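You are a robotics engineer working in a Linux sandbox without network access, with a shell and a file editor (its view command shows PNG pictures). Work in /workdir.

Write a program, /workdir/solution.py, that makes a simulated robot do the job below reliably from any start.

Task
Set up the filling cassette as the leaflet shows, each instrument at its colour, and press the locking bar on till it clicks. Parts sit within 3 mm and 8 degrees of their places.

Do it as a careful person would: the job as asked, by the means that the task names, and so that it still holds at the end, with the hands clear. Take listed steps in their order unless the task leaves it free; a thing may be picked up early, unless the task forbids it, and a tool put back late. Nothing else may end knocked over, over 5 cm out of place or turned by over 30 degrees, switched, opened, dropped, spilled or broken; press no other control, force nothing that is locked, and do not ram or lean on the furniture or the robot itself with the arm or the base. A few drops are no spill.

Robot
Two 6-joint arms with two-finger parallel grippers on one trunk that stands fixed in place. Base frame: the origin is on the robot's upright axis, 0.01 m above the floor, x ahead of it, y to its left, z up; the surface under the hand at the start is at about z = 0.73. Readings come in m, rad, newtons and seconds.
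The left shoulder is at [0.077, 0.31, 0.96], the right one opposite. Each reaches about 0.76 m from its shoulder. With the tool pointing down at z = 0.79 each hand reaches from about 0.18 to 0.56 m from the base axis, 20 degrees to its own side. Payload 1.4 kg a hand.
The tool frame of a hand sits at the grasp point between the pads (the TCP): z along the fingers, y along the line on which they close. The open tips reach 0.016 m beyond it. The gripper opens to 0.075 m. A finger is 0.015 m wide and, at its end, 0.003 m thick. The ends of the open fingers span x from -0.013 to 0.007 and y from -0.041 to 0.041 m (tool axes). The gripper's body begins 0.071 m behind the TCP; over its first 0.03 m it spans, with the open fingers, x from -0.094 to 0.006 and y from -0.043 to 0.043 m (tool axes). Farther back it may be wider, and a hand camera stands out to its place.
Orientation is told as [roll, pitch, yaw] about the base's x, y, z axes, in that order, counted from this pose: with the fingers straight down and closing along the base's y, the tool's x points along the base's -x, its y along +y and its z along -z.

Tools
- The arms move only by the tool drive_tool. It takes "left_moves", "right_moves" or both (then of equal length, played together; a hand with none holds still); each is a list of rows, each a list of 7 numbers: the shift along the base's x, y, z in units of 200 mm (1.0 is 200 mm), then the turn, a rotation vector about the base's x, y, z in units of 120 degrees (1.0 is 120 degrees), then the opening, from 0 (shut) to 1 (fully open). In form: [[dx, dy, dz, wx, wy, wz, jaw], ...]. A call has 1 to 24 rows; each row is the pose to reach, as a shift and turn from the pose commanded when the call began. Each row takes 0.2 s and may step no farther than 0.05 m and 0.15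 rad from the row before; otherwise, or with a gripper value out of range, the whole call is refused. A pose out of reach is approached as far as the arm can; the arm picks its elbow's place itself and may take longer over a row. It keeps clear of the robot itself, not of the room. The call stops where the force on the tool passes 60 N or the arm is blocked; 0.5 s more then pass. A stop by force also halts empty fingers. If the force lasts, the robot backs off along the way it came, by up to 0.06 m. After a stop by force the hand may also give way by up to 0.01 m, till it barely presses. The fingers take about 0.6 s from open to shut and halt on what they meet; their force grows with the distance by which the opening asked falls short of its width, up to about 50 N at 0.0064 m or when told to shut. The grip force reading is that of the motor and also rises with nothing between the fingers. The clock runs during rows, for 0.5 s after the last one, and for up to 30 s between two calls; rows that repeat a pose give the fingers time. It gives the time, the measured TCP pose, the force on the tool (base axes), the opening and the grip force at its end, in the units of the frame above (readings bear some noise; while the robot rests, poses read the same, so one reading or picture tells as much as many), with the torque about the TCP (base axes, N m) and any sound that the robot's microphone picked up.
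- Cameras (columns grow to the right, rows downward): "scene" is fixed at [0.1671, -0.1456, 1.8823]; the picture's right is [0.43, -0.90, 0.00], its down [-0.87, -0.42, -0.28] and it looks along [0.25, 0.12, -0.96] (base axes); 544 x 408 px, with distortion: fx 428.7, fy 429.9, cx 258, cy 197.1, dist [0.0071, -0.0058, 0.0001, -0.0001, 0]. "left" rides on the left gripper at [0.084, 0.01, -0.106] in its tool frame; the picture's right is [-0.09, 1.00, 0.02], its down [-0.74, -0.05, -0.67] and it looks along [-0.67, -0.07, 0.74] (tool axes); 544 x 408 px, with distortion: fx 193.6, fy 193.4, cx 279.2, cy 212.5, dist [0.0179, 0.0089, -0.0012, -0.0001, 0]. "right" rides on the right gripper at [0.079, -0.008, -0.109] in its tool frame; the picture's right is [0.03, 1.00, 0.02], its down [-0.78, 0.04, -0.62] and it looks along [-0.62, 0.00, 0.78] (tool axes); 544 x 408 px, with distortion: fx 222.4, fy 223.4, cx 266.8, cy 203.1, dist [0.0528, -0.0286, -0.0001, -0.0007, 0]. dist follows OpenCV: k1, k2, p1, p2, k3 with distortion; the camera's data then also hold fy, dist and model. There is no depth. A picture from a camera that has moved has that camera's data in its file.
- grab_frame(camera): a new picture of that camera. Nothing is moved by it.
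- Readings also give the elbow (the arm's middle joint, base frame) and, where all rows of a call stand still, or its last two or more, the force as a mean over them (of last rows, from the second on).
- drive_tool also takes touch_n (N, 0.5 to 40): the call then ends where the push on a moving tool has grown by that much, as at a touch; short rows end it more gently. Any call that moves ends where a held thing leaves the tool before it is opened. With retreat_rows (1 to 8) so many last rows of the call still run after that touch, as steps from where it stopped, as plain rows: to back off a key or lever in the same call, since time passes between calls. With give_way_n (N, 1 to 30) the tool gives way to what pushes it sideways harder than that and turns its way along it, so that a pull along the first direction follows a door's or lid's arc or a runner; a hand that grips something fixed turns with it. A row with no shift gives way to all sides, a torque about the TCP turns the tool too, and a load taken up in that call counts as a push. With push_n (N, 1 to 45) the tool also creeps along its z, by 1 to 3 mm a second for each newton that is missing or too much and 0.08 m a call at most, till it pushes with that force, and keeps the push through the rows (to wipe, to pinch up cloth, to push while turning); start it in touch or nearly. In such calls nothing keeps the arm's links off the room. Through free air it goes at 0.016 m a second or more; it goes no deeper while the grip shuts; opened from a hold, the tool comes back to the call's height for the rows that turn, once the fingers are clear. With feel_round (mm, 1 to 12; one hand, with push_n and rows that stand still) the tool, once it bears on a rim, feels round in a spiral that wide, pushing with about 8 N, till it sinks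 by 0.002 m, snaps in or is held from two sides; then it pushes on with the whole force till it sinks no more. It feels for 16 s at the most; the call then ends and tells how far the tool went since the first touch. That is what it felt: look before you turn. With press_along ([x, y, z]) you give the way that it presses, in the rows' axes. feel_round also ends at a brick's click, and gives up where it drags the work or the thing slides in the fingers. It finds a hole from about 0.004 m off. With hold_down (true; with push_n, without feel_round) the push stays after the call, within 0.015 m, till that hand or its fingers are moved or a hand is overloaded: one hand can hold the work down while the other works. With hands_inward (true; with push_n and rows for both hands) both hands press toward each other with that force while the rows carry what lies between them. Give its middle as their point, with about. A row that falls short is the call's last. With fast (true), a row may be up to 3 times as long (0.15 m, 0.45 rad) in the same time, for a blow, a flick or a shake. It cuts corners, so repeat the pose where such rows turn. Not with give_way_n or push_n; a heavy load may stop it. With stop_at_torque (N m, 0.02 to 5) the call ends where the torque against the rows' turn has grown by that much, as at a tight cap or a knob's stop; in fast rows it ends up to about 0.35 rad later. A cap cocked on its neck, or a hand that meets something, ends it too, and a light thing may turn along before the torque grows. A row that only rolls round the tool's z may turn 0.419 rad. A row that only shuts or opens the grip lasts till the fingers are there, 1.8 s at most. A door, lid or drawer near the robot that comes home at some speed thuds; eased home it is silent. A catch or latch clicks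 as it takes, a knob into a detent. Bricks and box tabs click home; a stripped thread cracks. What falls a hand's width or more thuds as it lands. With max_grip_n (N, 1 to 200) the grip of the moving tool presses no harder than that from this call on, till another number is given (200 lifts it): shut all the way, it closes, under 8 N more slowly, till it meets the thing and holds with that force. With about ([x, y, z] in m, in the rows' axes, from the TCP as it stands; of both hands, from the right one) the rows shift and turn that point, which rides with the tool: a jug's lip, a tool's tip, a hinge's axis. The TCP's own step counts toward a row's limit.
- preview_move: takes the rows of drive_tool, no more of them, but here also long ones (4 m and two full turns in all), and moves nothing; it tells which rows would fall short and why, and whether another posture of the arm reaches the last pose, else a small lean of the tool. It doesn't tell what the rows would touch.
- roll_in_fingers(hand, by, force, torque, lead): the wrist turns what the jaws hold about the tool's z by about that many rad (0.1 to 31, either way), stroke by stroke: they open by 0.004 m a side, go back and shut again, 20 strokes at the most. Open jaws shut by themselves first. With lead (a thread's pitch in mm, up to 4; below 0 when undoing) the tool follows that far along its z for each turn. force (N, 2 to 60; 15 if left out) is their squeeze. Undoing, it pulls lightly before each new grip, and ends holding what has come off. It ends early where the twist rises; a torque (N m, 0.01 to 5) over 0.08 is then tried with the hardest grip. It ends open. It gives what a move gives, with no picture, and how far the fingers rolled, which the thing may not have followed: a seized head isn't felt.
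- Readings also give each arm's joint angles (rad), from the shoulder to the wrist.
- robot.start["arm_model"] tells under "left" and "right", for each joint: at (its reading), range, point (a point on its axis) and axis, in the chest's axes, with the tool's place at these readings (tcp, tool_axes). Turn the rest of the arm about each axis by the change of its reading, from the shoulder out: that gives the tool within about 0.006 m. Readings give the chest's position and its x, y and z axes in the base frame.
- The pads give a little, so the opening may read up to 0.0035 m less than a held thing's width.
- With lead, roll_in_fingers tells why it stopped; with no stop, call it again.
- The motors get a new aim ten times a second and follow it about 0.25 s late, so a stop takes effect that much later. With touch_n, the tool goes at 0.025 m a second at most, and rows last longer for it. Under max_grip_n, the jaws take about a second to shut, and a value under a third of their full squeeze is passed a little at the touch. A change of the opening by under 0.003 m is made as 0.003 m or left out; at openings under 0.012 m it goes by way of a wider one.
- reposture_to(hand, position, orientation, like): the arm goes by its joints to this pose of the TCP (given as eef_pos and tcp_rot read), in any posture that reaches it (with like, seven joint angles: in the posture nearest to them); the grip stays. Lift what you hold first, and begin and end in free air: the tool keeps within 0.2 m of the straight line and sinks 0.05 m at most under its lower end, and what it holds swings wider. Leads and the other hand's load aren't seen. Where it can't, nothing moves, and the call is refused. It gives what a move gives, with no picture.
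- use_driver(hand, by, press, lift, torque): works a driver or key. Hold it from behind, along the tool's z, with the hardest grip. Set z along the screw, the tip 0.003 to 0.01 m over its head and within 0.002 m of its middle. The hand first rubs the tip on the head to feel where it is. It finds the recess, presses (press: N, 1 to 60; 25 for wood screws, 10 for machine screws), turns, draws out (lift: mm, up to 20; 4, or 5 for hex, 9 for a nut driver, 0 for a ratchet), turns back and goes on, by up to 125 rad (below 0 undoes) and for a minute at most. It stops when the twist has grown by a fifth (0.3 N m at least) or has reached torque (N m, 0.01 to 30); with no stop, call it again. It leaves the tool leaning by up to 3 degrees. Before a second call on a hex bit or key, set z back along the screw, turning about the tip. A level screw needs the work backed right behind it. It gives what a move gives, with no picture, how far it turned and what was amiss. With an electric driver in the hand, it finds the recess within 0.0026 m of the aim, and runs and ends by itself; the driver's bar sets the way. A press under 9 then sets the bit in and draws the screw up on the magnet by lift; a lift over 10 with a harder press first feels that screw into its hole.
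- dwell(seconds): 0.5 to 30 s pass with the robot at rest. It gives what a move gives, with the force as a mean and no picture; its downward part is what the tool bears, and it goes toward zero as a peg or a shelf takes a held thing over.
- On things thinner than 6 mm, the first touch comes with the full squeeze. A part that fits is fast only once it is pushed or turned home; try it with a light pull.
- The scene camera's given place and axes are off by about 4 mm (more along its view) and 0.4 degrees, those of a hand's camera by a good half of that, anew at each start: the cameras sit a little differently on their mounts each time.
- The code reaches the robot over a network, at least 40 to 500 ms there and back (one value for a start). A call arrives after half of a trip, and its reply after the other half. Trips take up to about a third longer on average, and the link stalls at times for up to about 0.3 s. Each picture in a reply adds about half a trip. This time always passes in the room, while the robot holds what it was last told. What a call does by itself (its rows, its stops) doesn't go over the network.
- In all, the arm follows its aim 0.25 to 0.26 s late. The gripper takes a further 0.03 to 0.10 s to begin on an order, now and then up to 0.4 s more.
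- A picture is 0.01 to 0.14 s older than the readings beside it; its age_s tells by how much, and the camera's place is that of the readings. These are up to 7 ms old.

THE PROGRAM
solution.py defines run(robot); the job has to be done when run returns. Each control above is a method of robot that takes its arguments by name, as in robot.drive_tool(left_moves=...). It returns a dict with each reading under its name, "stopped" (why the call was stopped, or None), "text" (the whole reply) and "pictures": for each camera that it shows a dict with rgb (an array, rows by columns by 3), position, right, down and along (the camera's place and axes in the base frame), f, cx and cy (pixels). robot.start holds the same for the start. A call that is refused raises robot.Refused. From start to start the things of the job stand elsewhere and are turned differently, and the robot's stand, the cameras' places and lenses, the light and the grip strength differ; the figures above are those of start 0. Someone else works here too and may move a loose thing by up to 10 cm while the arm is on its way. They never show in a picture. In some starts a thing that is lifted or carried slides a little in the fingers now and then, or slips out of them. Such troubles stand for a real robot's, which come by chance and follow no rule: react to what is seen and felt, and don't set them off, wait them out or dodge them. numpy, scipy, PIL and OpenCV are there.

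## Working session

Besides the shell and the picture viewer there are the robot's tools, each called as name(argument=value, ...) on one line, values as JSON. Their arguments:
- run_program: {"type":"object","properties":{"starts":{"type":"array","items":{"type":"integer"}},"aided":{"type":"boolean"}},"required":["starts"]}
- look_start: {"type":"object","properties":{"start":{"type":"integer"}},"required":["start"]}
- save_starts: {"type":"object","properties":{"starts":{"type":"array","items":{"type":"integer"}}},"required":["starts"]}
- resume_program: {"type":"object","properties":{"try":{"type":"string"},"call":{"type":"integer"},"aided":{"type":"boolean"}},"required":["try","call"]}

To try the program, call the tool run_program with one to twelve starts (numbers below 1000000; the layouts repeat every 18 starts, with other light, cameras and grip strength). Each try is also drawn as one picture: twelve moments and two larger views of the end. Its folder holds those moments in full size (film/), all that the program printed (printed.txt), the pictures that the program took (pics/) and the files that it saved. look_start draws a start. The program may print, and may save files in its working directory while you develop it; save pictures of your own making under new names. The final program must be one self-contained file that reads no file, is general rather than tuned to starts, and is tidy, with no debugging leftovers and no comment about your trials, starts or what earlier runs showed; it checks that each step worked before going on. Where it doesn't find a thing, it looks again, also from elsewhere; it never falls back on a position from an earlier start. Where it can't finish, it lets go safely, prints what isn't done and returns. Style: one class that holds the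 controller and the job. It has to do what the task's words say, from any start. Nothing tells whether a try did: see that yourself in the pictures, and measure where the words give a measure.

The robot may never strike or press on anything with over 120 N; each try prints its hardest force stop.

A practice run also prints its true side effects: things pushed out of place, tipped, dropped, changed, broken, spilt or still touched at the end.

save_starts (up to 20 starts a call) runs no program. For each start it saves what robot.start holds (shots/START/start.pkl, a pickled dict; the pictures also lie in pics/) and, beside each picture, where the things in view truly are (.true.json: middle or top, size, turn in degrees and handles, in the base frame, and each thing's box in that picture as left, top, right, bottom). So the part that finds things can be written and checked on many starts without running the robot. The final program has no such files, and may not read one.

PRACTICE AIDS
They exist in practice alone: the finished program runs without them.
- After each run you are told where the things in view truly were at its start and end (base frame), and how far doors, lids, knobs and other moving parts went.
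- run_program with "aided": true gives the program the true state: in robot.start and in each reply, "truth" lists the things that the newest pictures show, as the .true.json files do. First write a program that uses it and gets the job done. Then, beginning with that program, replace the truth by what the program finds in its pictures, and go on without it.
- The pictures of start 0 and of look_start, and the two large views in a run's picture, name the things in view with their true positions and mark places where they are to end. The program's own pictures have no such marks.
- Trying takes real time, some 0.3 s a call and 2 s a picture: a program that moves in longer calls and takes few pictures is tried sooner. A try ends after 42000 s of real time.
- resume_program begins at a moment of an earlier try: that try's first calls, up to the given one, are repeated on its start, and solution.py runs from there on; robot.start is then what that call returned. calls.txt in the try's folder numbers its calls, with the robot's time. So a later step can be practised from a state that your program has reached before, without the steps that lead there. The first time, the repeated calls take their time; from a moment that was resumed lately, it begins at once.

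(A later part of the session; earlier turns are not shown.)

```bash
cd /workdir && cat src/2a_vis.py
```

```text
# ---------------------------------------------------------------- pictures

def project(view, points):
    """Pixels of points given in the base frame."""
    X = apply(inv(view.camera), points)
    x, y = np.moveaxis(X[..., :2] / np.maximum(X[..., 2:], 1e-3), -1, 0)
    k1, k2, p1, p2, k3 = view.dist
    r = np.minimum(x * x + y * y, 3.5)
    gain = 1 + r * (k1 + r * (k2 + r * k3))
    return np.stack([view.K[0, 0] * (x * gain + 2 * p1 * x * y + p2 * (r + 2 * x * x)) + view.K[0, 2],
                     view.K[1, 1] * (y * gain + p1 * (r + 2 * y * y) + 2 * p2 * x * y) + view.K[1, 2]], -1)


def sample(image, pixels):
    """Interpolated values at pixels (..., 2); zero outside of the picture."""
    if not pixels.size:
        return np.zeros(pixels.shape[:-1] + image.shape[2:], np.float32)
    grid = np.clip(pixels, -50, 5000).astype(np.float32).reshape(-1, pixels.shape[-2], 2)
    return cv2.remap(image, grid, None, cv2.INTER_LINEAR).reshape(pixels.shape[:-1] + image.shape[2:])


def blur(image, sigma):
    return cv2.GaussianBlur(image, (0, 0), sigma)


def plane_grid(xs, ys, z=0.0):
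    x, y = np.meshgrid(xs, ys)
    return np.stack([x, y, np.full_like(x, z, dtype=float)], -1)


def cover(view, hulls, margin):
    """Mask of the pixels that convex bodies hide."""
    mask = np.zeros(view.rgb.shape[:2], np.uint8)
    for hull in hulls:
        if apply(inv(view.camera), hull)[:, 2].min() > 0.005:
            outline = cv2.convexHull(np.round(np.clip(project(view, hull), -3000, 3000) * 8).astype(np.int32))
            cv2.fillConvexPoly(mask, outline, 1, shift=3)
    disc = cv2.getStructuringElement(cv2.MORPH_ELLIPSE, (2 * margin + 1, 2 * margin + 1))
    return cv2.dilate(mask, disc).astype(np.float32)


def likeness(view, colour):
    """From 0 to 1: how much each pixel looks like this colour. "line" stands for thin dark lines."""
    if colour not in view.maps:
        rgb = blur(view.rgb, 0.6)
        a, b = rgb[..., 0] - 0.5 * (rgb[..., 1] + rgb[..., 2]), 0.866 * (rgb[..., 1] - rgb[..., 2])
        saturation = np.hypot(a, b) / (rgb.max(-1) + 12)
        light = np.log(view.rgb.mean(-1) + 15)
        if colour in HUES:
            hue, width, usual = HUES[colour]
            off = wrap(np.arctan2(b, a) - np.radians(hue)) / np.radians(width)
            result = np.clip((saturation / usual - 0.5) / 0.4, 0, 1) * np.exp(-0.25 * np.square(off * off))
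        else:
            if colour == "line":
                contrast = 2.5 * cv2.morphologyEx(light, cv2.MORPH_BLACKHAT, np.ones((5, 5)))
            elif colour == "black":
                contrast = 1.2 * (cv2.blur(light, (41, 41)) - light) + 0.2
            else:
                contrast = 1.5 * (light - cv2.blur(light, (41, 41))) + 0.35
            result = np.clip(contrast, 0, 1) * np.clip((0.24 - saturation) / 0.12, 0, 1)
        view.maps[colour] = result.astype(np.float32)
    return view.maps[colour]


def peak_offset(before, at, after):
    return 0.5 * (before - after) / np.minimum(before + after - 2 * at, -1e-9)


def finger_tips(views):
    """Where the camera, as it is said to sit, sees the middle between the open finger tips."""
    view = views[0]
    image = np.percentile([v.rgb.max(-1) for v in views], 70, axis=0).astype(np.float32)
    tips = []
    for side in (-1, 1):
        grid = plane_grid(side * FINGER_TIP[1] + np.arange(-14, 14, 0.1) * MM, np.arange(36, -4, -0.1) * MM,
                          FINGER_TIP[0])[..., [2, 0, 1]]
        patch = sample(image, project(view, apply(view.tool, grid)))
        dark, bright = np.percentile(patch[-60:], 10), np.median(patch[:150])
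        labels = cv2.connectedComponents((patch < (dark + bright) / 2).astype(np.uint8))[1]
        if bright < dark + 25 or not labels[-1].any():
            return None
        rows, columns = np.nonzero(labels == np.bincount(labels[-1][labels[-1] > 0]).argmax())
        tips.append(grid[rows.min(), int(round(columns[rows < rows.min() + 12].mean()))])
    eye = (inv(view.tool) @ view.camera)[:3, 3]
    middle = eye + ((tips[0] + tips[1]) / 2 - eye) * 2 * FINGER_TIP[1] / (tips[1][1] - tips[0][1])
    return middle if abs(tips[0][2] - tips[1][2]) < 2 * MM else None


# ---------------------------------------------------------------- finding the cassette

def patch_maps(view):
    return [likeness(view, colour) for colour in COLOURS[:6]]


def patch_score(view, T, unit, free):
    """About the number of colour patches that show where this pose of the cassette puts them."""
    probes = np.array([(x, y, 0) for x in (-6.5, 6.5, -13, 13) for y in (-3, 3)])
    signs = np.repeat([0.25, -0.25], 4)
    total = 0.0
    for image, centres in zip(patch_maps(view), PATCHES):
        pixels = project(view, apply(T, (centres[:, None] + probes) * unit))
        total += np.maximum((sample(image, pixels) * sample(free, pixels)) @ signs, 0).sum()
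    return total


def cassette_candidates(view, height, unit):
    """Poses on the table at which the rows of colour patches may lie, best first."""
    cell = 0.004
    grid = plane_grid(np.arange(0.15, 0.85, cell), np.arange(-0.6, 0.6, cell), height)
    pixels = project(view, grid)
    maps = [sample(m * view.free, pixels) for m in patch_maps(view)]
    maps = [np.clip(blur(m, 2) - 2.5 * blur(m, 6), 0, 0.2) for m in maps]
    found = []
    for yaw in range(0, 360, 5):
        for stretch in (0.88, 1.0, 1.12):
            total = 0
            for image, centres in zip(maps, PATCHES):
                for x, y, _ in apply(turn("z", yaw), centres) * unit * stretch / cell:
                    total = total + np.roll(image, (-round(y), -round(x)), (0, 1))
            found.append((total.max(), yaw, grid.reshape(-1, 3)[total.argmax()]))
    kept = []
    for _, yaw, place in sorted(found, key=lambda f: -f[0]):
        T = pose(place) @ turn("z", yaw)
        if all(norm(difference(T, other) * [1, 1, 1, 0, 0, 0.1]) > 0.03 for other in kept):
            kept.append(T)
    return kept[:3]


def align_patches(view, T, unit):
    """Random search for the pose near T that lays the patches on their colours."""
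    rng = np.random.default_rng(0)
    spread = np.array([0.01] * 3 + [0.04] * 3)
    points = apply(inv(view.camera) @ T, PATCHES.reshape(-1, 3) * unit)
    tries = rng.normal(size=(6000, 6)) * spread
    for sigma in (6, 5, 4, 3, 3, 3, 3):
        moved = points @ Rotation.from_rotvec(-tries[:, 3:]).as_matrix() + tries[:, None, :3]
        pixels = project(view, apply(view.camera, moved))
        score = sum(sample(blur(m, sigma) - blur(m, 3 * sigma), pixels[:, 2 * i:2 * i + 2]).sum(1)
                    for i, m in enumerate(patch_maps(view)))
        best = tries[np.argsort(0.02 * ((tries / spread) ** 2).sum(1) - score)[:60]]
        jitter = rng.multivariate_normal(np.zeros(6), np.cov(best.T) / 2, 3000)
        tries = np.vstack([best, best[rng.integers(60, size=3000)] + jitter])
    return view.camera @ twist(tries[0]) @ inv(view.camera) @ T


def match_slots(view, T, unit, free):
    """The floor's slots that are found near their expected places, and their pixels."""
    pixels = project(view, apply(T, plane_grid(np.arange(-299.5, 300), np.arange(-159.5, 160)) * unit / 2))
    floor = np.log(sample(view.rgb.mean(-1), pixels) + 10)
    usable = cv2.erode(sample(free, pixels), np.ones((33, 13))) > 0.99
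    x, y = np.meshgrid(np.arange(-9, 10) / 2, np.arange(-19, 20) / 2)
    template = np.clip((np.hypot(x, np.maximum(abs(y) - 5, 0)) - 1.9) / 1.5, -0.5, 0.5).astype(np.float32)
    match = cv2.matchTemplate(floor, template, cv2.TM_CCOEFF_NORMED)
    slots, seen = [], []
    for slot in SLOTS:
        u, v = int(2 * slot[0] + 300), int(2 * slot[1] + 160)
        w = match[v - 35:v - 2, u - 19:u + 2]
        a, b = np.unravel_index(w.argmax(), w.shape)
        if usable[v, u] and w[a, b] > 0.75 and 0 < a < 32 and 0 < b < 20:
            shift = [b - 10 + peak_offset(*w[a, b - 1:b + 2]), a - 16 + peak_offset(*w[a - 1:a + 2, b]), 0]
            slots.append(slot)
            seen.append(slot + np.array(shift) / 2)
    if len(slots) < 12:
        return None
    slots, seen = np.array(slots), np.array(seen)
    shifts = seen - slots
    agree = norm(shifts[:, None] - shifts, axis=-1) < 4
    keep = agree[agree.sum(1).argmax()]
    return slots[keep] * unit, project(view, apply(T, seen[keep] * unit))


def lock_slots(view, T, unit, free, scales):
    """Refines the cassette's pose on its slots; gives it with the number of slots that fit."""
    for scale in scales:
        found = match_slots(view, T, unit, free)
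        if found is None:
            return T, 0
        slots, pixels = found
        fit = least_squares(lambda v: np.r_[(project(view, apply(T @ twist(v), slots)) - pixels).ravel(), 10 * v],
                            np.zeros(6), loss="cauchy", f_scale=scale, x_scale=0.01, max_nfev=15)
        T = T @ twist(fit.x)
    return T, int((norm(fit.fun[:-6].reshape(-1, 2), axis=1) < 0.5).sum())


def fit_cassette(view, guess, unit, free):
    """The cassette's pose near a guess, or None. The patches tell which slot is which."""
    T, count = lock_slots(view, guess, unit, free, (1.5, 0.6))
    if count < 12:
        return None
    options = [T @ pose([x * unit, y * unit, 0]) for x in (0, -10, 10, -20, 20) for y in (0, -20, 20)]
    scores = [patch_score(view, option, unit, free) for option in options]
    best = np.argmax([s - 30 * norm(difference(o, guess)[:3]) for s, o in zip(scores, options)])
    T, count = lock_slots(view, options[best], unit, free, (0.25,))
    return T if count >= 14 and scores[best] > 0.9 and T[2, 2] > 0.98 else None


def search_cassette(view, guess, unit, free):
    """The cassette's pose near the guess or, failing that, anywhere on the table; or None."""
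    T = fit_cassette(view, align_patches(view, guess, unit), unit, free)
    if T is not None and patch_score(view, T, unit, free) > 2.5:
        return T
    for candidate in cassette_candidates(view, guess[2, 3], unit):
        T = fit_cassette(view, align_patches(view, candidate, unit), unit, free)
        if T is not None and patch_score(view, T, unit, free) > 2.5:
            return T
    return None
```

```bash
cd /workdir && cat src/2b_parts.py src/2c_plan.py
```

```text
# ---------------------------------------------------------------- finding parts

def hidden(shape, eye, points):
    """Whether the body lies between the eye and each point, all in the body's frame."""
    result = np.zeros(len(points), bool)
    for planes in shape.planes:
        near, far = points @ planes[:, :3].T + planes[:, 3] + 0.15, planes[:, :3] @ eye + planes[:, 3]
        crossing = near / (near - far + 1e-9)
        enter = np.where(near > 0, np.where(far > 0, 2, crossing), 0).max(1)
        leave = np.where((near <= 0) & (far > 0), crossing, 1).min(1)
        result |= enter < leave
    return result


def outline(view, shape, T, unit, others):
    """The points on a body's edges that the camera sees. Normals point out of the body's colour."""
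    sight = apply(inv(T), view.camera[:3, 3]) / unit - shape.points
    sight /= norm(sight, axis=1, keepdims=True)
    left, right = (sight * shape.left).sum(1), (sight * shape.right).sum(1)
    bend = (shape.left * shape.right).sum(1)
    border = np.where(bend > 0.99995, left > 0.35, (left > 0) != (right > 0))
    index = np.flatnonzero(border | ((bend < 0.75) & (np.minimum(left, right) > 0.12)))
    index = index[~hidden(shape, apply(inv(T), view.camera[:3, 3]) / unit, shape.points[index])]
    points = apply(T, shape.points[index] * unit)
    pixels = project(view, points)
    along = project(view, points + shape.steps[index] @ T[:3, :3].T * unit) - pixels
    lengths = norm(along, axis=1) + 1e-6
    normals = along[:, ::-1] * [-1, 1] * (np.where(left[index] > 0, 1, -1) / lengths)[:, None]
    seen = (sample(view.free, pixels[:, None] + normals[:, None] * [[-2], [2]]).min(1) > 0.99)
    seen &= apply(inv(view.camera), points)[:, 2] > 0.02
    for other in others:
        if norm(other.pose[:3, 3] - T[:3, 3]) < 0.17:
            back = inv(other.pose)
            seen &= ~hidden(other.kind.shape, apply(back, view.camera[:3, 3]) / unit, apply(back, points) / unit)
    return Record(points=points[seen], pixels=pixels[seen], normals=normals[seen], border=border[index][seen],
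                  drawn=bend[index][seen] > 0.99995, weights=np.minimum(lengths[seen] / 3, 1),
                  share=lengths[seen].sum() / (lengths.sum() + 1e-9))


def pixel_slopes(view, edges, frame, spread):
    """How the edge points' pixels move when the body makes each of the spread's moves."""
    moves = [frame @ twist(step) @ inv(frame) for step in spread * 0.01]
    return np.stack([project(view, apply(move, edges.points)) - edges.pixels for move in moves], -1) * 100


def gradients(image, sigma):
    smooth = blur(image, sigma)
    return cv2.Sobel(smooth, -1, 1, 0, ksize=1) / 2, cv2.Sobel(smooth, -1, 0, 1, ksize=1) / 2


def edge_tensor(view, sigma):
    """Strength and direction of the picture's edges, above their local mean."""
    if sigma not in view.maps:
        gx, gy = gradients(np.log(view.rgb + 25), 0.6)
        tensor = np.stack([(gx * gx).mean(-1), (gx * gy).mean(-1), (gy * gy).mean(-1)], -1)
        strength = np.sqrt(tensor[..., :1] + tensor[..., 2:])
        tensor *= view.free[..., None] / ((strength + 0.01) * (strength + 0.08))
        view.maps[sigma] = blur(tensor, 0.7 * sigma) - blur(tensor, 3 * sigma)
    return view.maps[sigma]


def search_edges(view, edges, slopes, colour, start, width, sigma):
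    """Random search for the move, in spreads, that lays the outline on the picture's edges and colour."""
    rng = np.random.default_rng(0)
    across = (slopes * edges.normals[..., None]).sum(1)
    leverage = (across @ inv(across.T * edges.weights @ across + 20 * np.eye(6)) * across).sum(1)
    importance = np.cumsum(edges.weights * (leverage + 1e-9) ** 0.7)
    chosen = np.searchsorted(importance, (np.arange(200) + 0.5) / 200 * importance[-1])
    nx, ny = edges.normals[chosen].T
    outward = -2.5 * sigma * edges.tinted[chosen]
    factors = np.stack([nx * nx, 2 * nx * ny, ny * ny], -1) * 2, np.stack([nx * outward, ny * outward], -1)
    images = edge_tensor(view, sigma), np.stack(gradients(likeness(view, colour), sigma), -1) * view.free[..., None]
    tries = rng.normal(size=(1500, 6)) @ width
    tries[0] = 0
    for _ in range(4):
        pixels = edges.pixels[chosen] + np.einsum("ijk,nk->nij", slopes[chosen], tries, optimize=True)
        score = sum(sample(image, pixels).reshape(len(tries), -1) @ factor.ravel() / len(chosen)
                    for image, factor in zip(images, factors))
        best = tries[np.argsort(0.008 * ((start + tries) ** 2).sum(1) - score)[:25]]
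        jitter = rng.multivariate_normal(np.zeros(6), np.cov(best.T) / 2, 500)
        tries = np.vstack([best, best[rng.integers(25, size=500)] + jitter])
    return tries[0]


def match_edges(view, edges):
    """For each edge point: how far along its normal the picture's edge lies, in pixels, and its strength."""
    steps = np.arange(-6, 7) / 2
    tangents = edges.normals[:, ::-1] * [1, -1]
    profile = sum(sample(view.rgb, (edges.pixels + side * tangents)[:, None] + steps[:, None] * edges.normals[:, None])
                  for side in (-1, 0, 1)) / 3
    slope = norm(profile[:, 2:] - profile[:, :-2], axis=-1) / (profile.mean((1, 2))[:, None] + 25)
    peaks = (slope[:, 1:-1] >= slope[:, :-2]) & (slope[:, 1:-1] > slope[:, 2:])
    best = (peaks * slope[:, 1:-1] * np.exp(-steps[2:-2] ** 2 / 3)).argmax(1)
    rows = np.arange(len(best))
    offsets = steps[best + 2] + peak_offset(slope[rows, best], slope[rows, best + 1], slope[rows, best + 2]) / 2
    strength = peaks[rows, best] * slope[rows, best + 1]
    return np.clip(offsets, -3, 3), strength ** 2 / (strength ** 2 + 0.1 ** 2)


def agreement(offsets, strength):
    return strength * np.exp(-(offsets / 0.8) ** 2)


def solve_edges(edges, across, offsets, strength, start):
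    """The move, in spreads, that fits the matched edges; the outline may also be a little fat or thin."""
    A, step = np.c_[across, 0.15 * edges.border], np.zeros(7)
    for scale in (1.0, 0.6, 0.4, 0.4):
        weights = edges.weights * strength / (1 + ((offsets - A @ step) / scale) ** 2) / 0.6 ** 2
        step = np.linalg.solve(A.T * weights @ A + np.eye(7), A.T * weights @ offsets - np.r_[start, 0])
    return step[:6]


def fit_part(view, part, guess, frame, spread, unit, others=()):
    """The part's pose near a guess, or None. The spread's six rows are the guess's likely errors in the frame."""
    total, width = np.zeros(6), np.eye(6)
    for sigma in (4, 2, 1, 0, 0, 0):
        T = frame @ twist(total @ spread) @ inv(frame) @ guess
        edges = outline(view, part.kind.shape, T, unit, others)
        if edges.weights.sum() < 12:
            return None
        edges.tinted = edges.drawn if part.kind is HOLDER else edges.border
        slopes = pixel_slopes(view, edges, frame, spread)
        across = (slopes * edges.normals[..., None]).sum(1)
        stiffness = across.T @ across / len(across)
        if not sigma:
            offsets, strength = match_edges(view, edges)
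            total += solve_edges(edges, across, offsets, strength, total)
        elif np.trace(stiffness) > sigma ** 2:
            total += search_edges(view, edges, slopes, part.colour, total, width, sigma)
            width = np.linalg.cholesky(inv(np.eye(6) + stiffness / (0.4 * sigma) ** 2)).T
    inner, outer = sample(likeness(view, part.colour), edges.pixels + edges.normals * [[[-1]], [[1]]])
    if part.kind is HOLDER:
        wall = outline(view, PLAIN_WALL, T, unit, others)
        fill = 1 - (wall.weights @ match_edges(view, wall)[1] + 1) / (wall.weights.sum() + 8)
        tint = np.average((inner - outer) * edges.tinted, weights=edges.weights) / 2 + fill - 0.8
    else:
        body = cover(view, [apply(T, piece * unit) for piece in part.kind.shape.pieces], 0) * view.free
        fill = (body * likeness(view, part.colour)).sum() / (body.sum() + 1)
        tint = np.average(inner - outer, weights=edges.weights * edges.tinted + 1e-9)
    return Record(pose=frame @ twist(total @ spread) @ inv(frame) @ guess, edges=edges, share=edges.share,
                  edge=np.average(agreement(offsets, strength), weights=edges.weights), tint=tint, fill=fill)


def track_cassette(view, guess, shift, unit, others):
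    """The cassette's pose close to a guess, or None. As the slots repeat, patches and rims have to fit best there."""
    fit = fit_part(view, PATTERN, guess, view.tool, np.diag([shift] * 3 + [2.5 * shift] * 3), unit, others)
    if fit is None or fit.edge < 0.42:
        return None
    points = apply(inv(fit.pose), fit.edges.points) / unit
    unique = (points[:, 2] > 1) | (abs(points[:, 1]) > 70)
    points, normals, weights = points[unique], fit.edges.normals[unique], fit.edges.weights[unique]
    scores = []
    for step in box((0, -10, 10, -20, 20, -30, 30), (0, -20, 20), (0,)):
        edges = Record(pixels=project(view, apply(fit.pose, (points + step) * unit)), normals=normals)
        scores.append(weights @ agreement(*match_edges(view, edges)) / (weights.sum() + 5))
    bonus = 0.04 if norm(difference(fit.pose, guess)[:2]) < 0.005 else 0.0
    return fit.pose if scores[0] + bonus > max(0.3, *scores[1:]) else None


def merit(fit):
    return fit.edge + fit.tint if fit else -1.0


def convincing(part, fit):
    """Whether a fit shows the part's edges and its colour."""
    if fit is None:
        return False
    if part.colour in HUES:
        return fit.fill > 0.2 and fit.edge > 0.25 and fit.fill + merit(fit) > 1.05
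    if part.kind is HOLDER:
        return fit.edge > 0.28 and fit.fill + 0.4 * fit.edge > 0.9 and merit(fit) > 0.42
    return fit.edge > 0.36 and fit.tint > 0.07 and merit(fit) > 0.52


def resting(kind, rest, unit):
    """The pose of a part that lies this way with its middle over the origin."""
    corners = apply(rest, kind.shape.corners) * unit
    middle = (corners.min(0) + corners.max(0)) / 2
    return pose(-np.r_[middle[:2], corners[:, 2].min()]) @ rest


def either_side(image, distance, axis):
    return np.array([np.roll(image, side * distance, axis) for side in (-1, 1)])


def blob_peaks(view, part, lying, middle, unit):
    """Scored poses around a place on a support at which a small part's colour shows."""
    grid = plane_grid(*[np.arange(-110, 111) * 0.002] * 2) + middle
    colour = sample(likeness(view, part.colour) * view.free, project(view, grid + UP * 14 * unit))
    score = blur(colour, 5) - blur(colour, 15)
    for v, u in np.argwhere((score == cv2.dilate(score, np.ones((9, 9)))) & (score > max(0.1, score.max() / 2))):
        for yaw in range(0, 180, 30):
            yield score[v, u], pose(grid[v, u]) @ turn("z", yaw) @ lying


def stripe_peaks(view, part, lying, middle, unit):
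    """The same for a long part. An instrument also shows by its flanks and its two rows of rings."""
    corners = apply(lying, part.kind.shape.corners * unit)
    length, width = (2 * corners.max(0)[:2] / MM).astype(int)
    grid = plane_grid(*[np.arange(-220, 221) * MM] * 2)
    layers = sample(np.stack([likeness(view, part.colour) * view.free, np.log(view.rgb.mean(-1) + 25)], -1),
                    project(view, grid + middle + UP * 0.55 * corners[:, 2].max()))
    for yaw in range(0, 180, 3):
        colour, light = cv2.split(cv2.warpAffine(layers, cv2.getRotationMatrix2D((220, 220), yaw, 1), (441, 441)))
        beside = either_side(cv2.blur(colour, (length, 3)), width // 2 + 3, 0).max(0)
        score = cv2.blur(colour, (length, width - 2)) - 0.5 * beside
        if part.kind is HANDLE:
            rings, flanks = np.tanh(25 * np.abs(gradients(light, 0.5)))
            score += either_side(cv2.blur(flanks - rings, (length, 3)), width // 2, 0).min(0)
            score += either_side(cv2.blur(rings, (15, 5)), length // 4, 1).min(0) - cv2.blur(rings, (31, 5))
        peaks = (score == cv2.dilate(score, np.ones((15, 15)))) & (score > max(0.15, 0.7 * score.max()))
        for v, u in np.argwhere(peaks):
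            yield score[v, u], pose(middle) @ turn("z", yaw) @ pose(grid[v, u]) @ lying


def edge_peaks(view, part, lying, middle, unit):
    """The same for bare steel, which shows by edges on its outline and by none across its wall."""
    shifts = plane_grid(*[np.arange(-10, 10) * 0.002] * 2).reshape(-1, 1, 3)
    for tile in plane_grid(*[np.arange(-3, 4) * 0.04] * 2).reshape(-1, 3):
        for yaw in range(0, 1 if lying[2, 2] > 0.9 else 360, 18):
            T = pose(middle + tile) @ turn("z", yaw) @ lying
            responses = []
            for shape in (part.kind.shape, PLAIN_WALL):
                edges = outline(view, shape, T, unit, ())
                (nx, ny), weights = edges.normals[::2].T, edges.weights[::2]
                tensor = sample(edge_tensor(view, 1.5), project(view, edges.points[::2] + shifts))
                response = (tensor * np.c_[nx * nx - ny * ny / 2, 3 * nx * ny, ny * ny - nx * nx / 2]).sum(-1)
                responses.append(np.tanh(10 * np.maximum(response, 0)) @ weights / (weights.sum() + 5))
            score = responses[0] - responses[1]
            if score.max() > 0.2:
                yield score.max(), pose(shifts[score.argmax(), 0]) @ T


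def part_candidates(view, part, rest, middle, unit):
    """A few different poses at which a part may lie in this way around a place on a support, best first."""
    lying, kept, axis = resting(part.kind, rest, unit), [], 2 if len(part.turns) > 2 else 1
    reach = abs(part.kind.shape.corners).max(0) * unit * 0.5 + 0.008
    peaks = edge_peaks if part.kind is HOLDER else stripe_peaks if part.kind.long else blob_peaks
    for _, T in sorted(peaks(view, part, lying, middle, unit), key=lambda peak: -peak[0]):
        twins = [other for other in kept if (abs((inv(other) @ T)[:3, 3]) < reach).all()
                 and (part.kind.long or abs(other[:3, axis] @ T[:3, axis]) > 0.9)]
        if not twins and len(kept) < (4 if part.kind.long else 9):
            kept.append(T)
    return kept if abs(rest[2, 2]) > 0.9 else kept + [T @ inv(lying) @ turn("z", 180) @ lying for T in kept]


def ringed(view, T, unit):
    """From 0 to 1: how plainly a row of rings shows on an instrument's handle."""
    eye = apply(inv(T), view.camera[:3, 3]) * [0, 1, 1]
    lines = [[rot(ALONG * angle) @ eye * 5 / norm(eye) + np.outer(np.arange(18, 34, 0.5), side * ALONG)
              for angle in (-0.5, 0, 0.5)] for side in (-1, 1)]
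    light = np.log(sample(view.rgb.mean(-1), project(view, apply(T, np.array(lines) * unit))) + 25).mean(1)
    power = abs(np.fft.rfft(light)) ** 2
    return (power[:, 4] / (power[:, 2:].sum(1) + 0.02)).max()


def mirror_lead(view, T, unit):
    """How much more a round, plain head shows at the +x end of the mirror's handle than at the other."""
    strengths = []
    for x in (72.5, -72.5):
        pixels = project(view, apply(T, np.array([circle(radius, 0, x) for radius in np.arange(0.5, 13)]) * unit))
        seen = sample(view.free, pixels).min(0) > 0.99
        if seen.mean() < 0.6:
            return 0.0
        steps = abs(np.diff(np.log(sample(view.rgb.mean(-1), pixels) + 25), axis=0))[:, seen]
        strengths.append(np.median(steps[6:].max(0)) - 1.2 * np.median(steps[:6].max(0)))
    return strengths[0] - strengths[1]


def by_the_ends(view, T, unit):
    """A rail's pose, shifted by whole teeth so that its colour shows from end to end."""
    flanks = np.array([box((x + 4, x + 22), (0,), (15,)) for x in range(-234, 209, 26)])
    pixels = project(view, apply(T, flanks * unit))
    shows = sample(likeness(view, "teal") * view.free, pixels).max(1) - 0.3 * sample(view.free, pixels).min(1)
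    shifts = np.arange(-5, 6)
    return T @ pose(ALONG * 26 * unit * shifts[np.argmax(np.convolve(shows, np.ones(8), "valid") - 0.1 * abs(shifts))])


def by_the_burs(view, T, unit):
    """The bur stand's pose, turned so that its burs are on the face where they show."""
    burs = np.array([(x, y, z) for x in (-5, 5) for y in (-14, 0, 14) for z in range(25, 38, 2)]) * unit
    middle = pose(UP * 12.4 * unit)
    poses, contrasts = [T @ middle @ turn("y", angle) @ inv(middle) for angle in (0, 90, 180, 270)], []
    for option in poses:
        aside = np.cross(option[:3, 2], option[:3, 3] - view.camera[:3, 3])
        points = apply(option, burs) + aside / norm(aside) * unit * [[[-2.5]], [[0]], [[2.5]]]
        left, bur, right = np.log(sample(view.rgb[..., 0], project(view, points)) + 25)
        contrasts.append(max(np.mean(np.minimum(left, right) - bur), 0))
    return poses[np.argmax(contrasts + np.eye(4)[0] * 0.05)]


# ---------------------------------------------------------------- grips and clearance

PLAY = 3.2 * MM
GRIP_FORCE = 25
CELL, CELLS = 0.0005, 400


def grips(kind, lying, unit):
    """All ways to take a part from above as it lies: tool poses in its frame, with widths and costs."""
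    tools, widths, costs = [], [], []
    for middle, axis, width, reach, cost in kind.grips:
        for side in (1, -1):
            x, y, z = side * lying[:3, :3] @ axis
            level = pose(R=rot(UP * np.arctan2(-x, y)) @ rot(ALONG * np.arcsin(np.clip(z, -1, 1))))
            for pitch in range(-30, 46, 5) if abs(z) < 0.42 else ():
                T = level @ turn("y", -pitch) @ DOWN
                lowest = 7 * MM * (abs(T[2, 0]) + abs(T[2, 2]))
                shift = level[:3, 2] * (lowest - reach * unit)
                tools.append(inv(lying) @ pose(apply(lying, np.array(middle) * unit) + shift) @ T @ pose(-PAD))
                widths.append(width * unit)
                costs.append(cost)
    tools, widths, costs = np.reshape(tools, (-1, 4, 4)), np.array(widths), np.array(costs, float)
    for width in set(widths) if len(kind.shape.planes) > 1 else ():
        fingers = gripper_points(width + 2 * PLAY)
        points = placed(tools[widths == width], fingers[fingers[:, 2] > -0.015]) / unit
        depth = -(points @ kind.shape.planes[0][:, :3].T + kind.shape.planes[0][:, 3]).max(-1).min(-1)
        costs[widths == width] += np.where(depth > -0.3, np.inf, 0)
    return tools, widths, costs


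def placed(tools, points):
    return points @ tools[:, :3, :3].transpose(0, 2, 1) + tools[:, None, :3, 3]


def lean_cost(tools):
    """Least for a tool that points about down, where its camera sees best."""
    pitch = np.degrees(np.arctan2(-tools[..., 2, 0], -tools[..., 2, 2]))
    return np.where((pitch > -36) & (pitch < 48), ((pitch - 5) / 35) ** 2 + np.maximum(pitch - 30, 0) / 8, np.inf)


def reach_cost(hand, tools):
    """Zero where the arm takes a tool pose, and one well above it, with ease; infinite where it can't."""
    q, margin = joints(hand, tools)
    margin = np.minimum(margin, joints(hand, raised(tools, 0.06))[1])
    return np.where(margin > 0.06, 20 * np.maximum(0.4 - margin, 0) ** 2 + 0.1 * abs(q[..., 5]), np.inf)


def relief(middle, solids, margin):
    """Map of the heights of bodies around a place, each grown sideways by the margin."""
    heights = np.zeros((2 * CELLS,) * 2, np.float32)
    for solid in sorted(solids, key=lambda s: s[:, 2].max()):
        corners = cv2.convexHull(np.round((solid[:, :2] - middle[:2]) / CELL + CELLS).astype(np.int32))
        cv2.fillConvexPoly(heights, corners, float(solid[:, 2].max()))
        cv2.polylines(heights, [corners], True, float(solid[:, 2].max()), round(2 * margin / CELL))
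    return heights


def intrusion(heights, middle, points):
    """How deep points (..., n, 3) reach into the bodies of a relief."""
    u, v = np.moveaxis(np.clip((points[..., :2] - middle[:2]) / CELL + CELLS + 0.5, 0, 2 * CELLS - 1).astype(int), -1, 0)
    return (heights[v, u] - points[..., 2]).max(-1)


def crowding(room, tools, widths):
    """Zero where the open gripper has ample room; infinite where it would run into something."""
    costs = np.zeros(len(tools))
    for width in set(widths):
        local, chosen = gripper_points(width + 2 * PLAY), widths == width
        points = placed(tools[chosen], local)
        points[..., 2] -= np.clip(-0.1 * local[:, 2], 0, 0.008)
        tight, wide = (intrusion(heights, room.middle, points) for heights in room.reliefs)
        costs[chosen] = np.where(tight > 0.3 * MM, np.inf, np.clip(wide / (3 * MM), 0, 1.5))
    return costs
```

```bash
cd /workdir && cat src/3a_job.py
```

```text
# ---------------------------------------------------------------- the job

class CassetteJob:
    """The controller of both arms, and the job. A RuntimeError stands for a step that has to be tried anew."""

    def __init__(self, robot):
        self.robot = robot
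        self.reply = robot.start
        self.unit = MM
        self.cassette = pose([0.45, -0.05, 0.745]) @ turn("z", -90)
        self.table = 0.74
        self.parts = make_parts()
        self.vacated = []
        self.astray = False
        self.clicked = False
        self.chance = np.random.default_rng(0)
        self.balance = {}
        self.arms = {}
        for hand in HANDS:
            told = self.read(hand)
            mount = inv(told) @ self.camera_pose(robot.start["pictures"][hand])
            self.arms[hand] = Record(command=told, doubt=0.0, jaw=1.0, told_mount=mount, mount=mount,
                                     offsets=np.zeros(6), sag=np.zeros(6),
                                     held=None, hold=None, anchor=None, bias=None, lifted=False)

    # ------------------------------------------------------------ moving

    def read(self, hand):
        R = Rotation.from_euler("xyz", self.reply[hand + "_tcp_rot"]).as_matrix()
        return pose(self.reply[hand + "_eef_pos"], R) @ DOWN

    def gap(self, hand):
        return self.reply[hand + "_finger_gap"]

    def modelled(self, hand, told):
        """The true pose of the tool for a pose as the motors tell it."""
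        arm, q = self.arms[hand], joints(hand, told)[0]
        bent = chain(hand, q + arm.offsets + arm.sag * gravity_torque(hand, q))[0]
        return nudged(told, difference(bent, chain(hand, q)[0]))

    def as_told(self, hand, true):
        told = true
        for _ in range(3):
            told = nudged(told, difference(true, self.modelled(hand, told)))
        return told

    def tool(self, hand):
        return self.modelled(hand, self.read(hand))

    def drive(self, hand, poses, **options):
        """Plays commanded poses. A stop on the way is an error; the command is then about where the tool is."""
        arm = self.arms[hand]
        for first in range(0, len(poses), 24):
            batch = poses[first:first + 24]
            steps = [difference(T, arm.command) / ([0.2] * 3 + [np.radians(120)] * 3) for T in batch]
            rows = [[*map(float, step), float(arm.jaw)] for step in steps]
            self.reply = self.robot.drive_tool(**{hand + "_moves": rows}, **options)
            trouble = self.reply["stopped"] or "out of reach" in self.reply["text"] and "a pose is out of reach"
            arm.command, arm.doubt = (self.read(hand), 1.0) if trouble else (batch[-1], arm.doubt)
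            self.clicked |= any(word in str(self.reply.get("heard")) for word in ("snap", "click"))
            if arm.held:
                arm.held.pose = self.tool(hand) @ arm.hold
            if trouble:
                raise RuntimeError(trouble)

    def move(self, hand, *targets, step=0.035):
        """Takes the tool through true poses. A command in doubt is averaged from where such moves end."""
        arm = self.arms[hand]
        poses = [arm.command]
        for target in targets:
            poses += path(hand, poses[-1], self.as_told(hand, target), step)
        self.drive(hand, poses[1:] + poses[-1:] * 2)
        lag = difference(self.read(hand), arm.command)
        arm.doubt = 1.0 if norm(lag * [1, 1, 1, 0.15, 0.15, 0.15]) > 0.009 else arm.doubt
        arm.command, arm.doubt = nudged(arm.command, arm.doubt * lag), arm.doubt / (1 + arm.doubt)

    def shift(self, hand, change, **options):
        """A short, slow move by a shift and turn from the commanded pose."""
        start, count = self.arms[hand].command, int(norm(change * [1, 1, 1, 0.1, 0.1, 0.1]) / 0.004) + 1
        self.drive(hand, [nudged(start, change * (k + 1) / count) for k in range(count)], **options)

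    def steer(self, hand, target, share):
        """A short move to a true pose. The command leads by this share of what friction now holds the arm back."""
        command, limit = self.arms[hand].command, np.array([0.005] * 3 + [0.03] * 3)
        lead = np.clip(share * difference(command, self.read(hand)), -limit, limit)
        self.shift(hand, difference(nudged(self.as_told(hand, target), lead), command))

    def settle(self, hand, target, tolerance):
        """Steers till the tool is within about the tolerance of a true pose."""
        for count in range(5):
            error = norm(difference(target, self.tool(hand)) * [1, 1, 0.5, 0.04, 0.04, 0.08])
            if error < tolerance * (1 + 0.2 * count):
                return
            self.steer(hand, target, 0.55 if error > 0.004 else 0.75)

    def sink(self, hand, target):
        self.steer(hand, raised(target, -MM), 0.45)

    def set_jaw(self, hand, gap, **options):
        arm = self.arms[hand]
        arm.jaw = np.clip(gap / JAW, 0, 1)
        self.drive(hand, [arm.command] * 2, **options)

    def travel(self, hand, target, height):
        """Up to the height at least, across, and down to the target."""
        here = self.tool(hand)
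        self.move(hand, raised(here, max(height - here[2, 3], 0)), raised(target, max(height - target[2, 3], 0)), target)

    def park(self, hand):
        target = pose([0.24, 0.48 * SIDE[hand], 0.96]) @ DOWN
        if norm(difference(target, self.tool(hand))[:3]) > 0.05:
            self.travel(hand, target, self.cassette[2, 3] + 0.1)

    def bring_in(self, hand, target):
        """Takes an empty hand to a pose, with the other hand out of its way."""
        self.park(HANDS[hand == HANDS[0]])
        self.arms[hand].jaw = 1.0
        self.travel(hand, target, self.cassette[2, 3] + 0.09)

    # ------------------------------------------------------------ looking

    @staticmethod
    def camera_pose(picture):
        u, _, v = np.linalg.svd(np.array([picture["right"], picture["down"], picture["along"]], float).T)
        return pose(picture["position"], u @ v)

    def look(self, camera):
        picture = self.robot.grab_frame(camera=camera)["pictures"][camera]
        K = np.array([[picture["f"], 0, picture["cx"]], [0, picture.get("fy", picture["f"]), picture["cy"]], [0, 0, 1]])
        rgb = picture["rgb"].astype(np.float32) * self.balance.get(camera, np.float32(1))
        view = Record(name=camera, rgb=rgb, K=K, dist=np.array(picture.get("dist", np.zeros(5)), float),
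                      camera=self.camera_pose(picture), free=np.ones(rgb.shape[:2], np.float32), maps={})
        view.n = self.robot.n  #dev
        if camera in HANDS:
            arm = self.arms[camera]
            view.told = view.camera @ inv(arm.told_mount)
            view.tool = self.modelled(camera, view.told)
            view.camera = view.tool @ arm.mount
            view.free -= cover(view, [apply(view.tool, h) for h in gripper_hulls(self.gap(camera))], 2)
        return view

    def balance_colours(self, view, cassette):
        """Takes the cassette's steel floor for grey."""
        pixels = project(view, apply(cassette, (SLOTS + [5, 0, 0]) * self.unit))
        colours = sample(view.rgb, pixels)[sample(view.free, pixels) > 0.99]
        colours = colours[colours.max(1) < 235]
        if len(colours) > 20 and view.name not in self.balance:
            self.balance[view.name] = np.median(colours.mean(1, keepdims=True) / (colours + 1), axis=0)

    # ------------------------------------------------------------ calibrating

    def find_cassette(self, hand):
        """Looks over the table from several places till the cassette is seen."""
        for y, z, yaw in ((0.1, 0.92, 0), (-0.03, 0.95, -20), (0.2, 0.9, -35), (0.3, 1.0, 0)):
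            self.travel(hand, pose([0.4, y * SIDE[hand], z]) @ turn("z", yaw * SIDE[hand]) @ turn("y", -20) @ DOWN, 0.88)
            view = self.look(hand)
            found = search_cassette(view, self.cassette, self.unit, view.free)
            if found is not None:
                self.balance_colours(view, found)
                return view, found
        raise RuntimeError("the cassette was not found")

    def survey_poses(self, hand, centre, count):
        """Reachable poses, as different as can be, from which the camera sees the cassette."""
        poses = []
        for yaw in range(-90, 91, 15):
            for pitch in (-30, -15, 0, 10):
                for roll in (-20, 0, 20):
                    for distance in (0.2, 0.26, 0.32):
                        T = turn("z", yaw) @ turn("y", pitch) @ turn("x", roll) @ DOWN
                        poses.append(pose(centre) @ T @ pose(np.array([0.3, 0, -0.95]) * distance - [0.08, 0, -0.11]))
        poses = np.array(poses)
        q, margin = joints(hand, poses)
        good = (margin > 0.25) & (poses[:, 2, 3] > centre[2] + 0.09) & (poses[:, 0, 3] < centre[0] + 0.04)
        poses, q = poses[good], q[good] * [2, 1, 1, 1, 1.5, 0.6]
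        chosen = [int(norm(q - q.mean(0), axis=1).argmax())]
        while len(chosen) < count:
            chosen.append(int(norm(q[:, None] - q[chosen], axis=2).min(1).argmax()))
        return poses[sorted(chosen, key=lambda i: q[i, 5])]

    def calibrate(self):
        """Finds the joints' offsets and sag, the cameras' mounts, and the cassette's pose and size."""
        sights, tips = {}, {}
        for hand, other in (HANDS[::-1], HANDS):
            self.park(other)
            sights[hand] = [self.find_cassette(hand)]
            self.cassette = self.levelled(sights[hand][0][1], self.cassette[2, 3])
            for target in self.survey_poses(hand, self.cassette[:3, 3], 7):
                self.move(hand, target)
                view = self.look(hand)
                found = search_cassette(view, sights[hand][-1][1], self.unit, view.free)
                if found is not None:
                    sights[hand].append((view, found))
            if len(sights[hand]) < 4:
                raise RuntimeError("the cassette could not be seen well enough to calibrate the arms")
            tips[hand] = finger_tips([view for view, _ in sights[hand]])
        self.solve_calibration(sights, tips)

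    @staticmethod
    def levelled(T, height):
        return pose([T[0, 3], T[1, 3], height], rot(UP * np.arctan2(T[1, 0], T[0, 0])))

    def solve_calibration(self, sights, tips):
        usual_sag = np.array([0, 0.5, 3, 7, 8, 0]) / 1000
        arm_spread = np.r_[[0.04] * 6, np.array([0.01, 1, 3, 3, 5, 0.01]) / 1000, [0.0025] * 3, [0.004] * 3]
        spread = np.r_[arm_spread, arm_spread, [0.05] * 3, 0.001, 0.001, 0.2, 0.05]
        data = {}
        for hand in HANDS:
            angles = [joints(hand, view.told)[0] for view, _ in sights[hand]]
            data[hand] = [(q, gravity_torque(hand, q), inv(found) @ view.camera)
                          for q, (view, found) in zip(angles, sights[hand])]

        def errors(x):
            v, out = x * spread, []
            for hand, own in zip(HANDS, v[:36].reshape(2, 18)):
                told_mount = self.arms[hand].told_mount
                mount = told_mount @ twist(own[12:])
                for q, torque, camera in data[hand]:
                    seen = self.cassette @ twist(v[36:42]) @ pose(camera[:3, 3] * (1 + v[42]), camera[:3, :3])
                    model = chain(hand, q + own[:6] + (usual_sag + own[6:12]) * torque)[0]
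                    error = difference(model, seen @ inv(mount)) / ([0.0006] * 3 + [0.002] * 3)
                    out.append(error / (1 + error @ error / 20) ** 0.25)
                if tips[hand] is not None:
                    out.append((apply(mount @ inv(told_mount), tips[hand]) - FINGER_TIP * [1, 0, 1])
                               / [0.0004, 0.00015, 0.0005])
            return np.concatenate(out + [x])

        v = least_squares(errors, np.zeros(len(spread)), max_nfev=30).x * spread
        for hand, own in zip(HANDS, v[:36].reshape(2, 18)):
            arm = self.arms[hand]
            arm.offsets, arm.sag, arm.mount = own[:6], usual_sag + own[6:12], arm.told_mount @ twist(own[12:])
        found = self.cassette @ twist(v[36:42])
        self.cassette = self.levelled(found, found[2, 3])
        self.unit *= 1 + v[42]
        self.table = self.cassette[2, 3] - FLOOR_HEIGHT * self.unit
```

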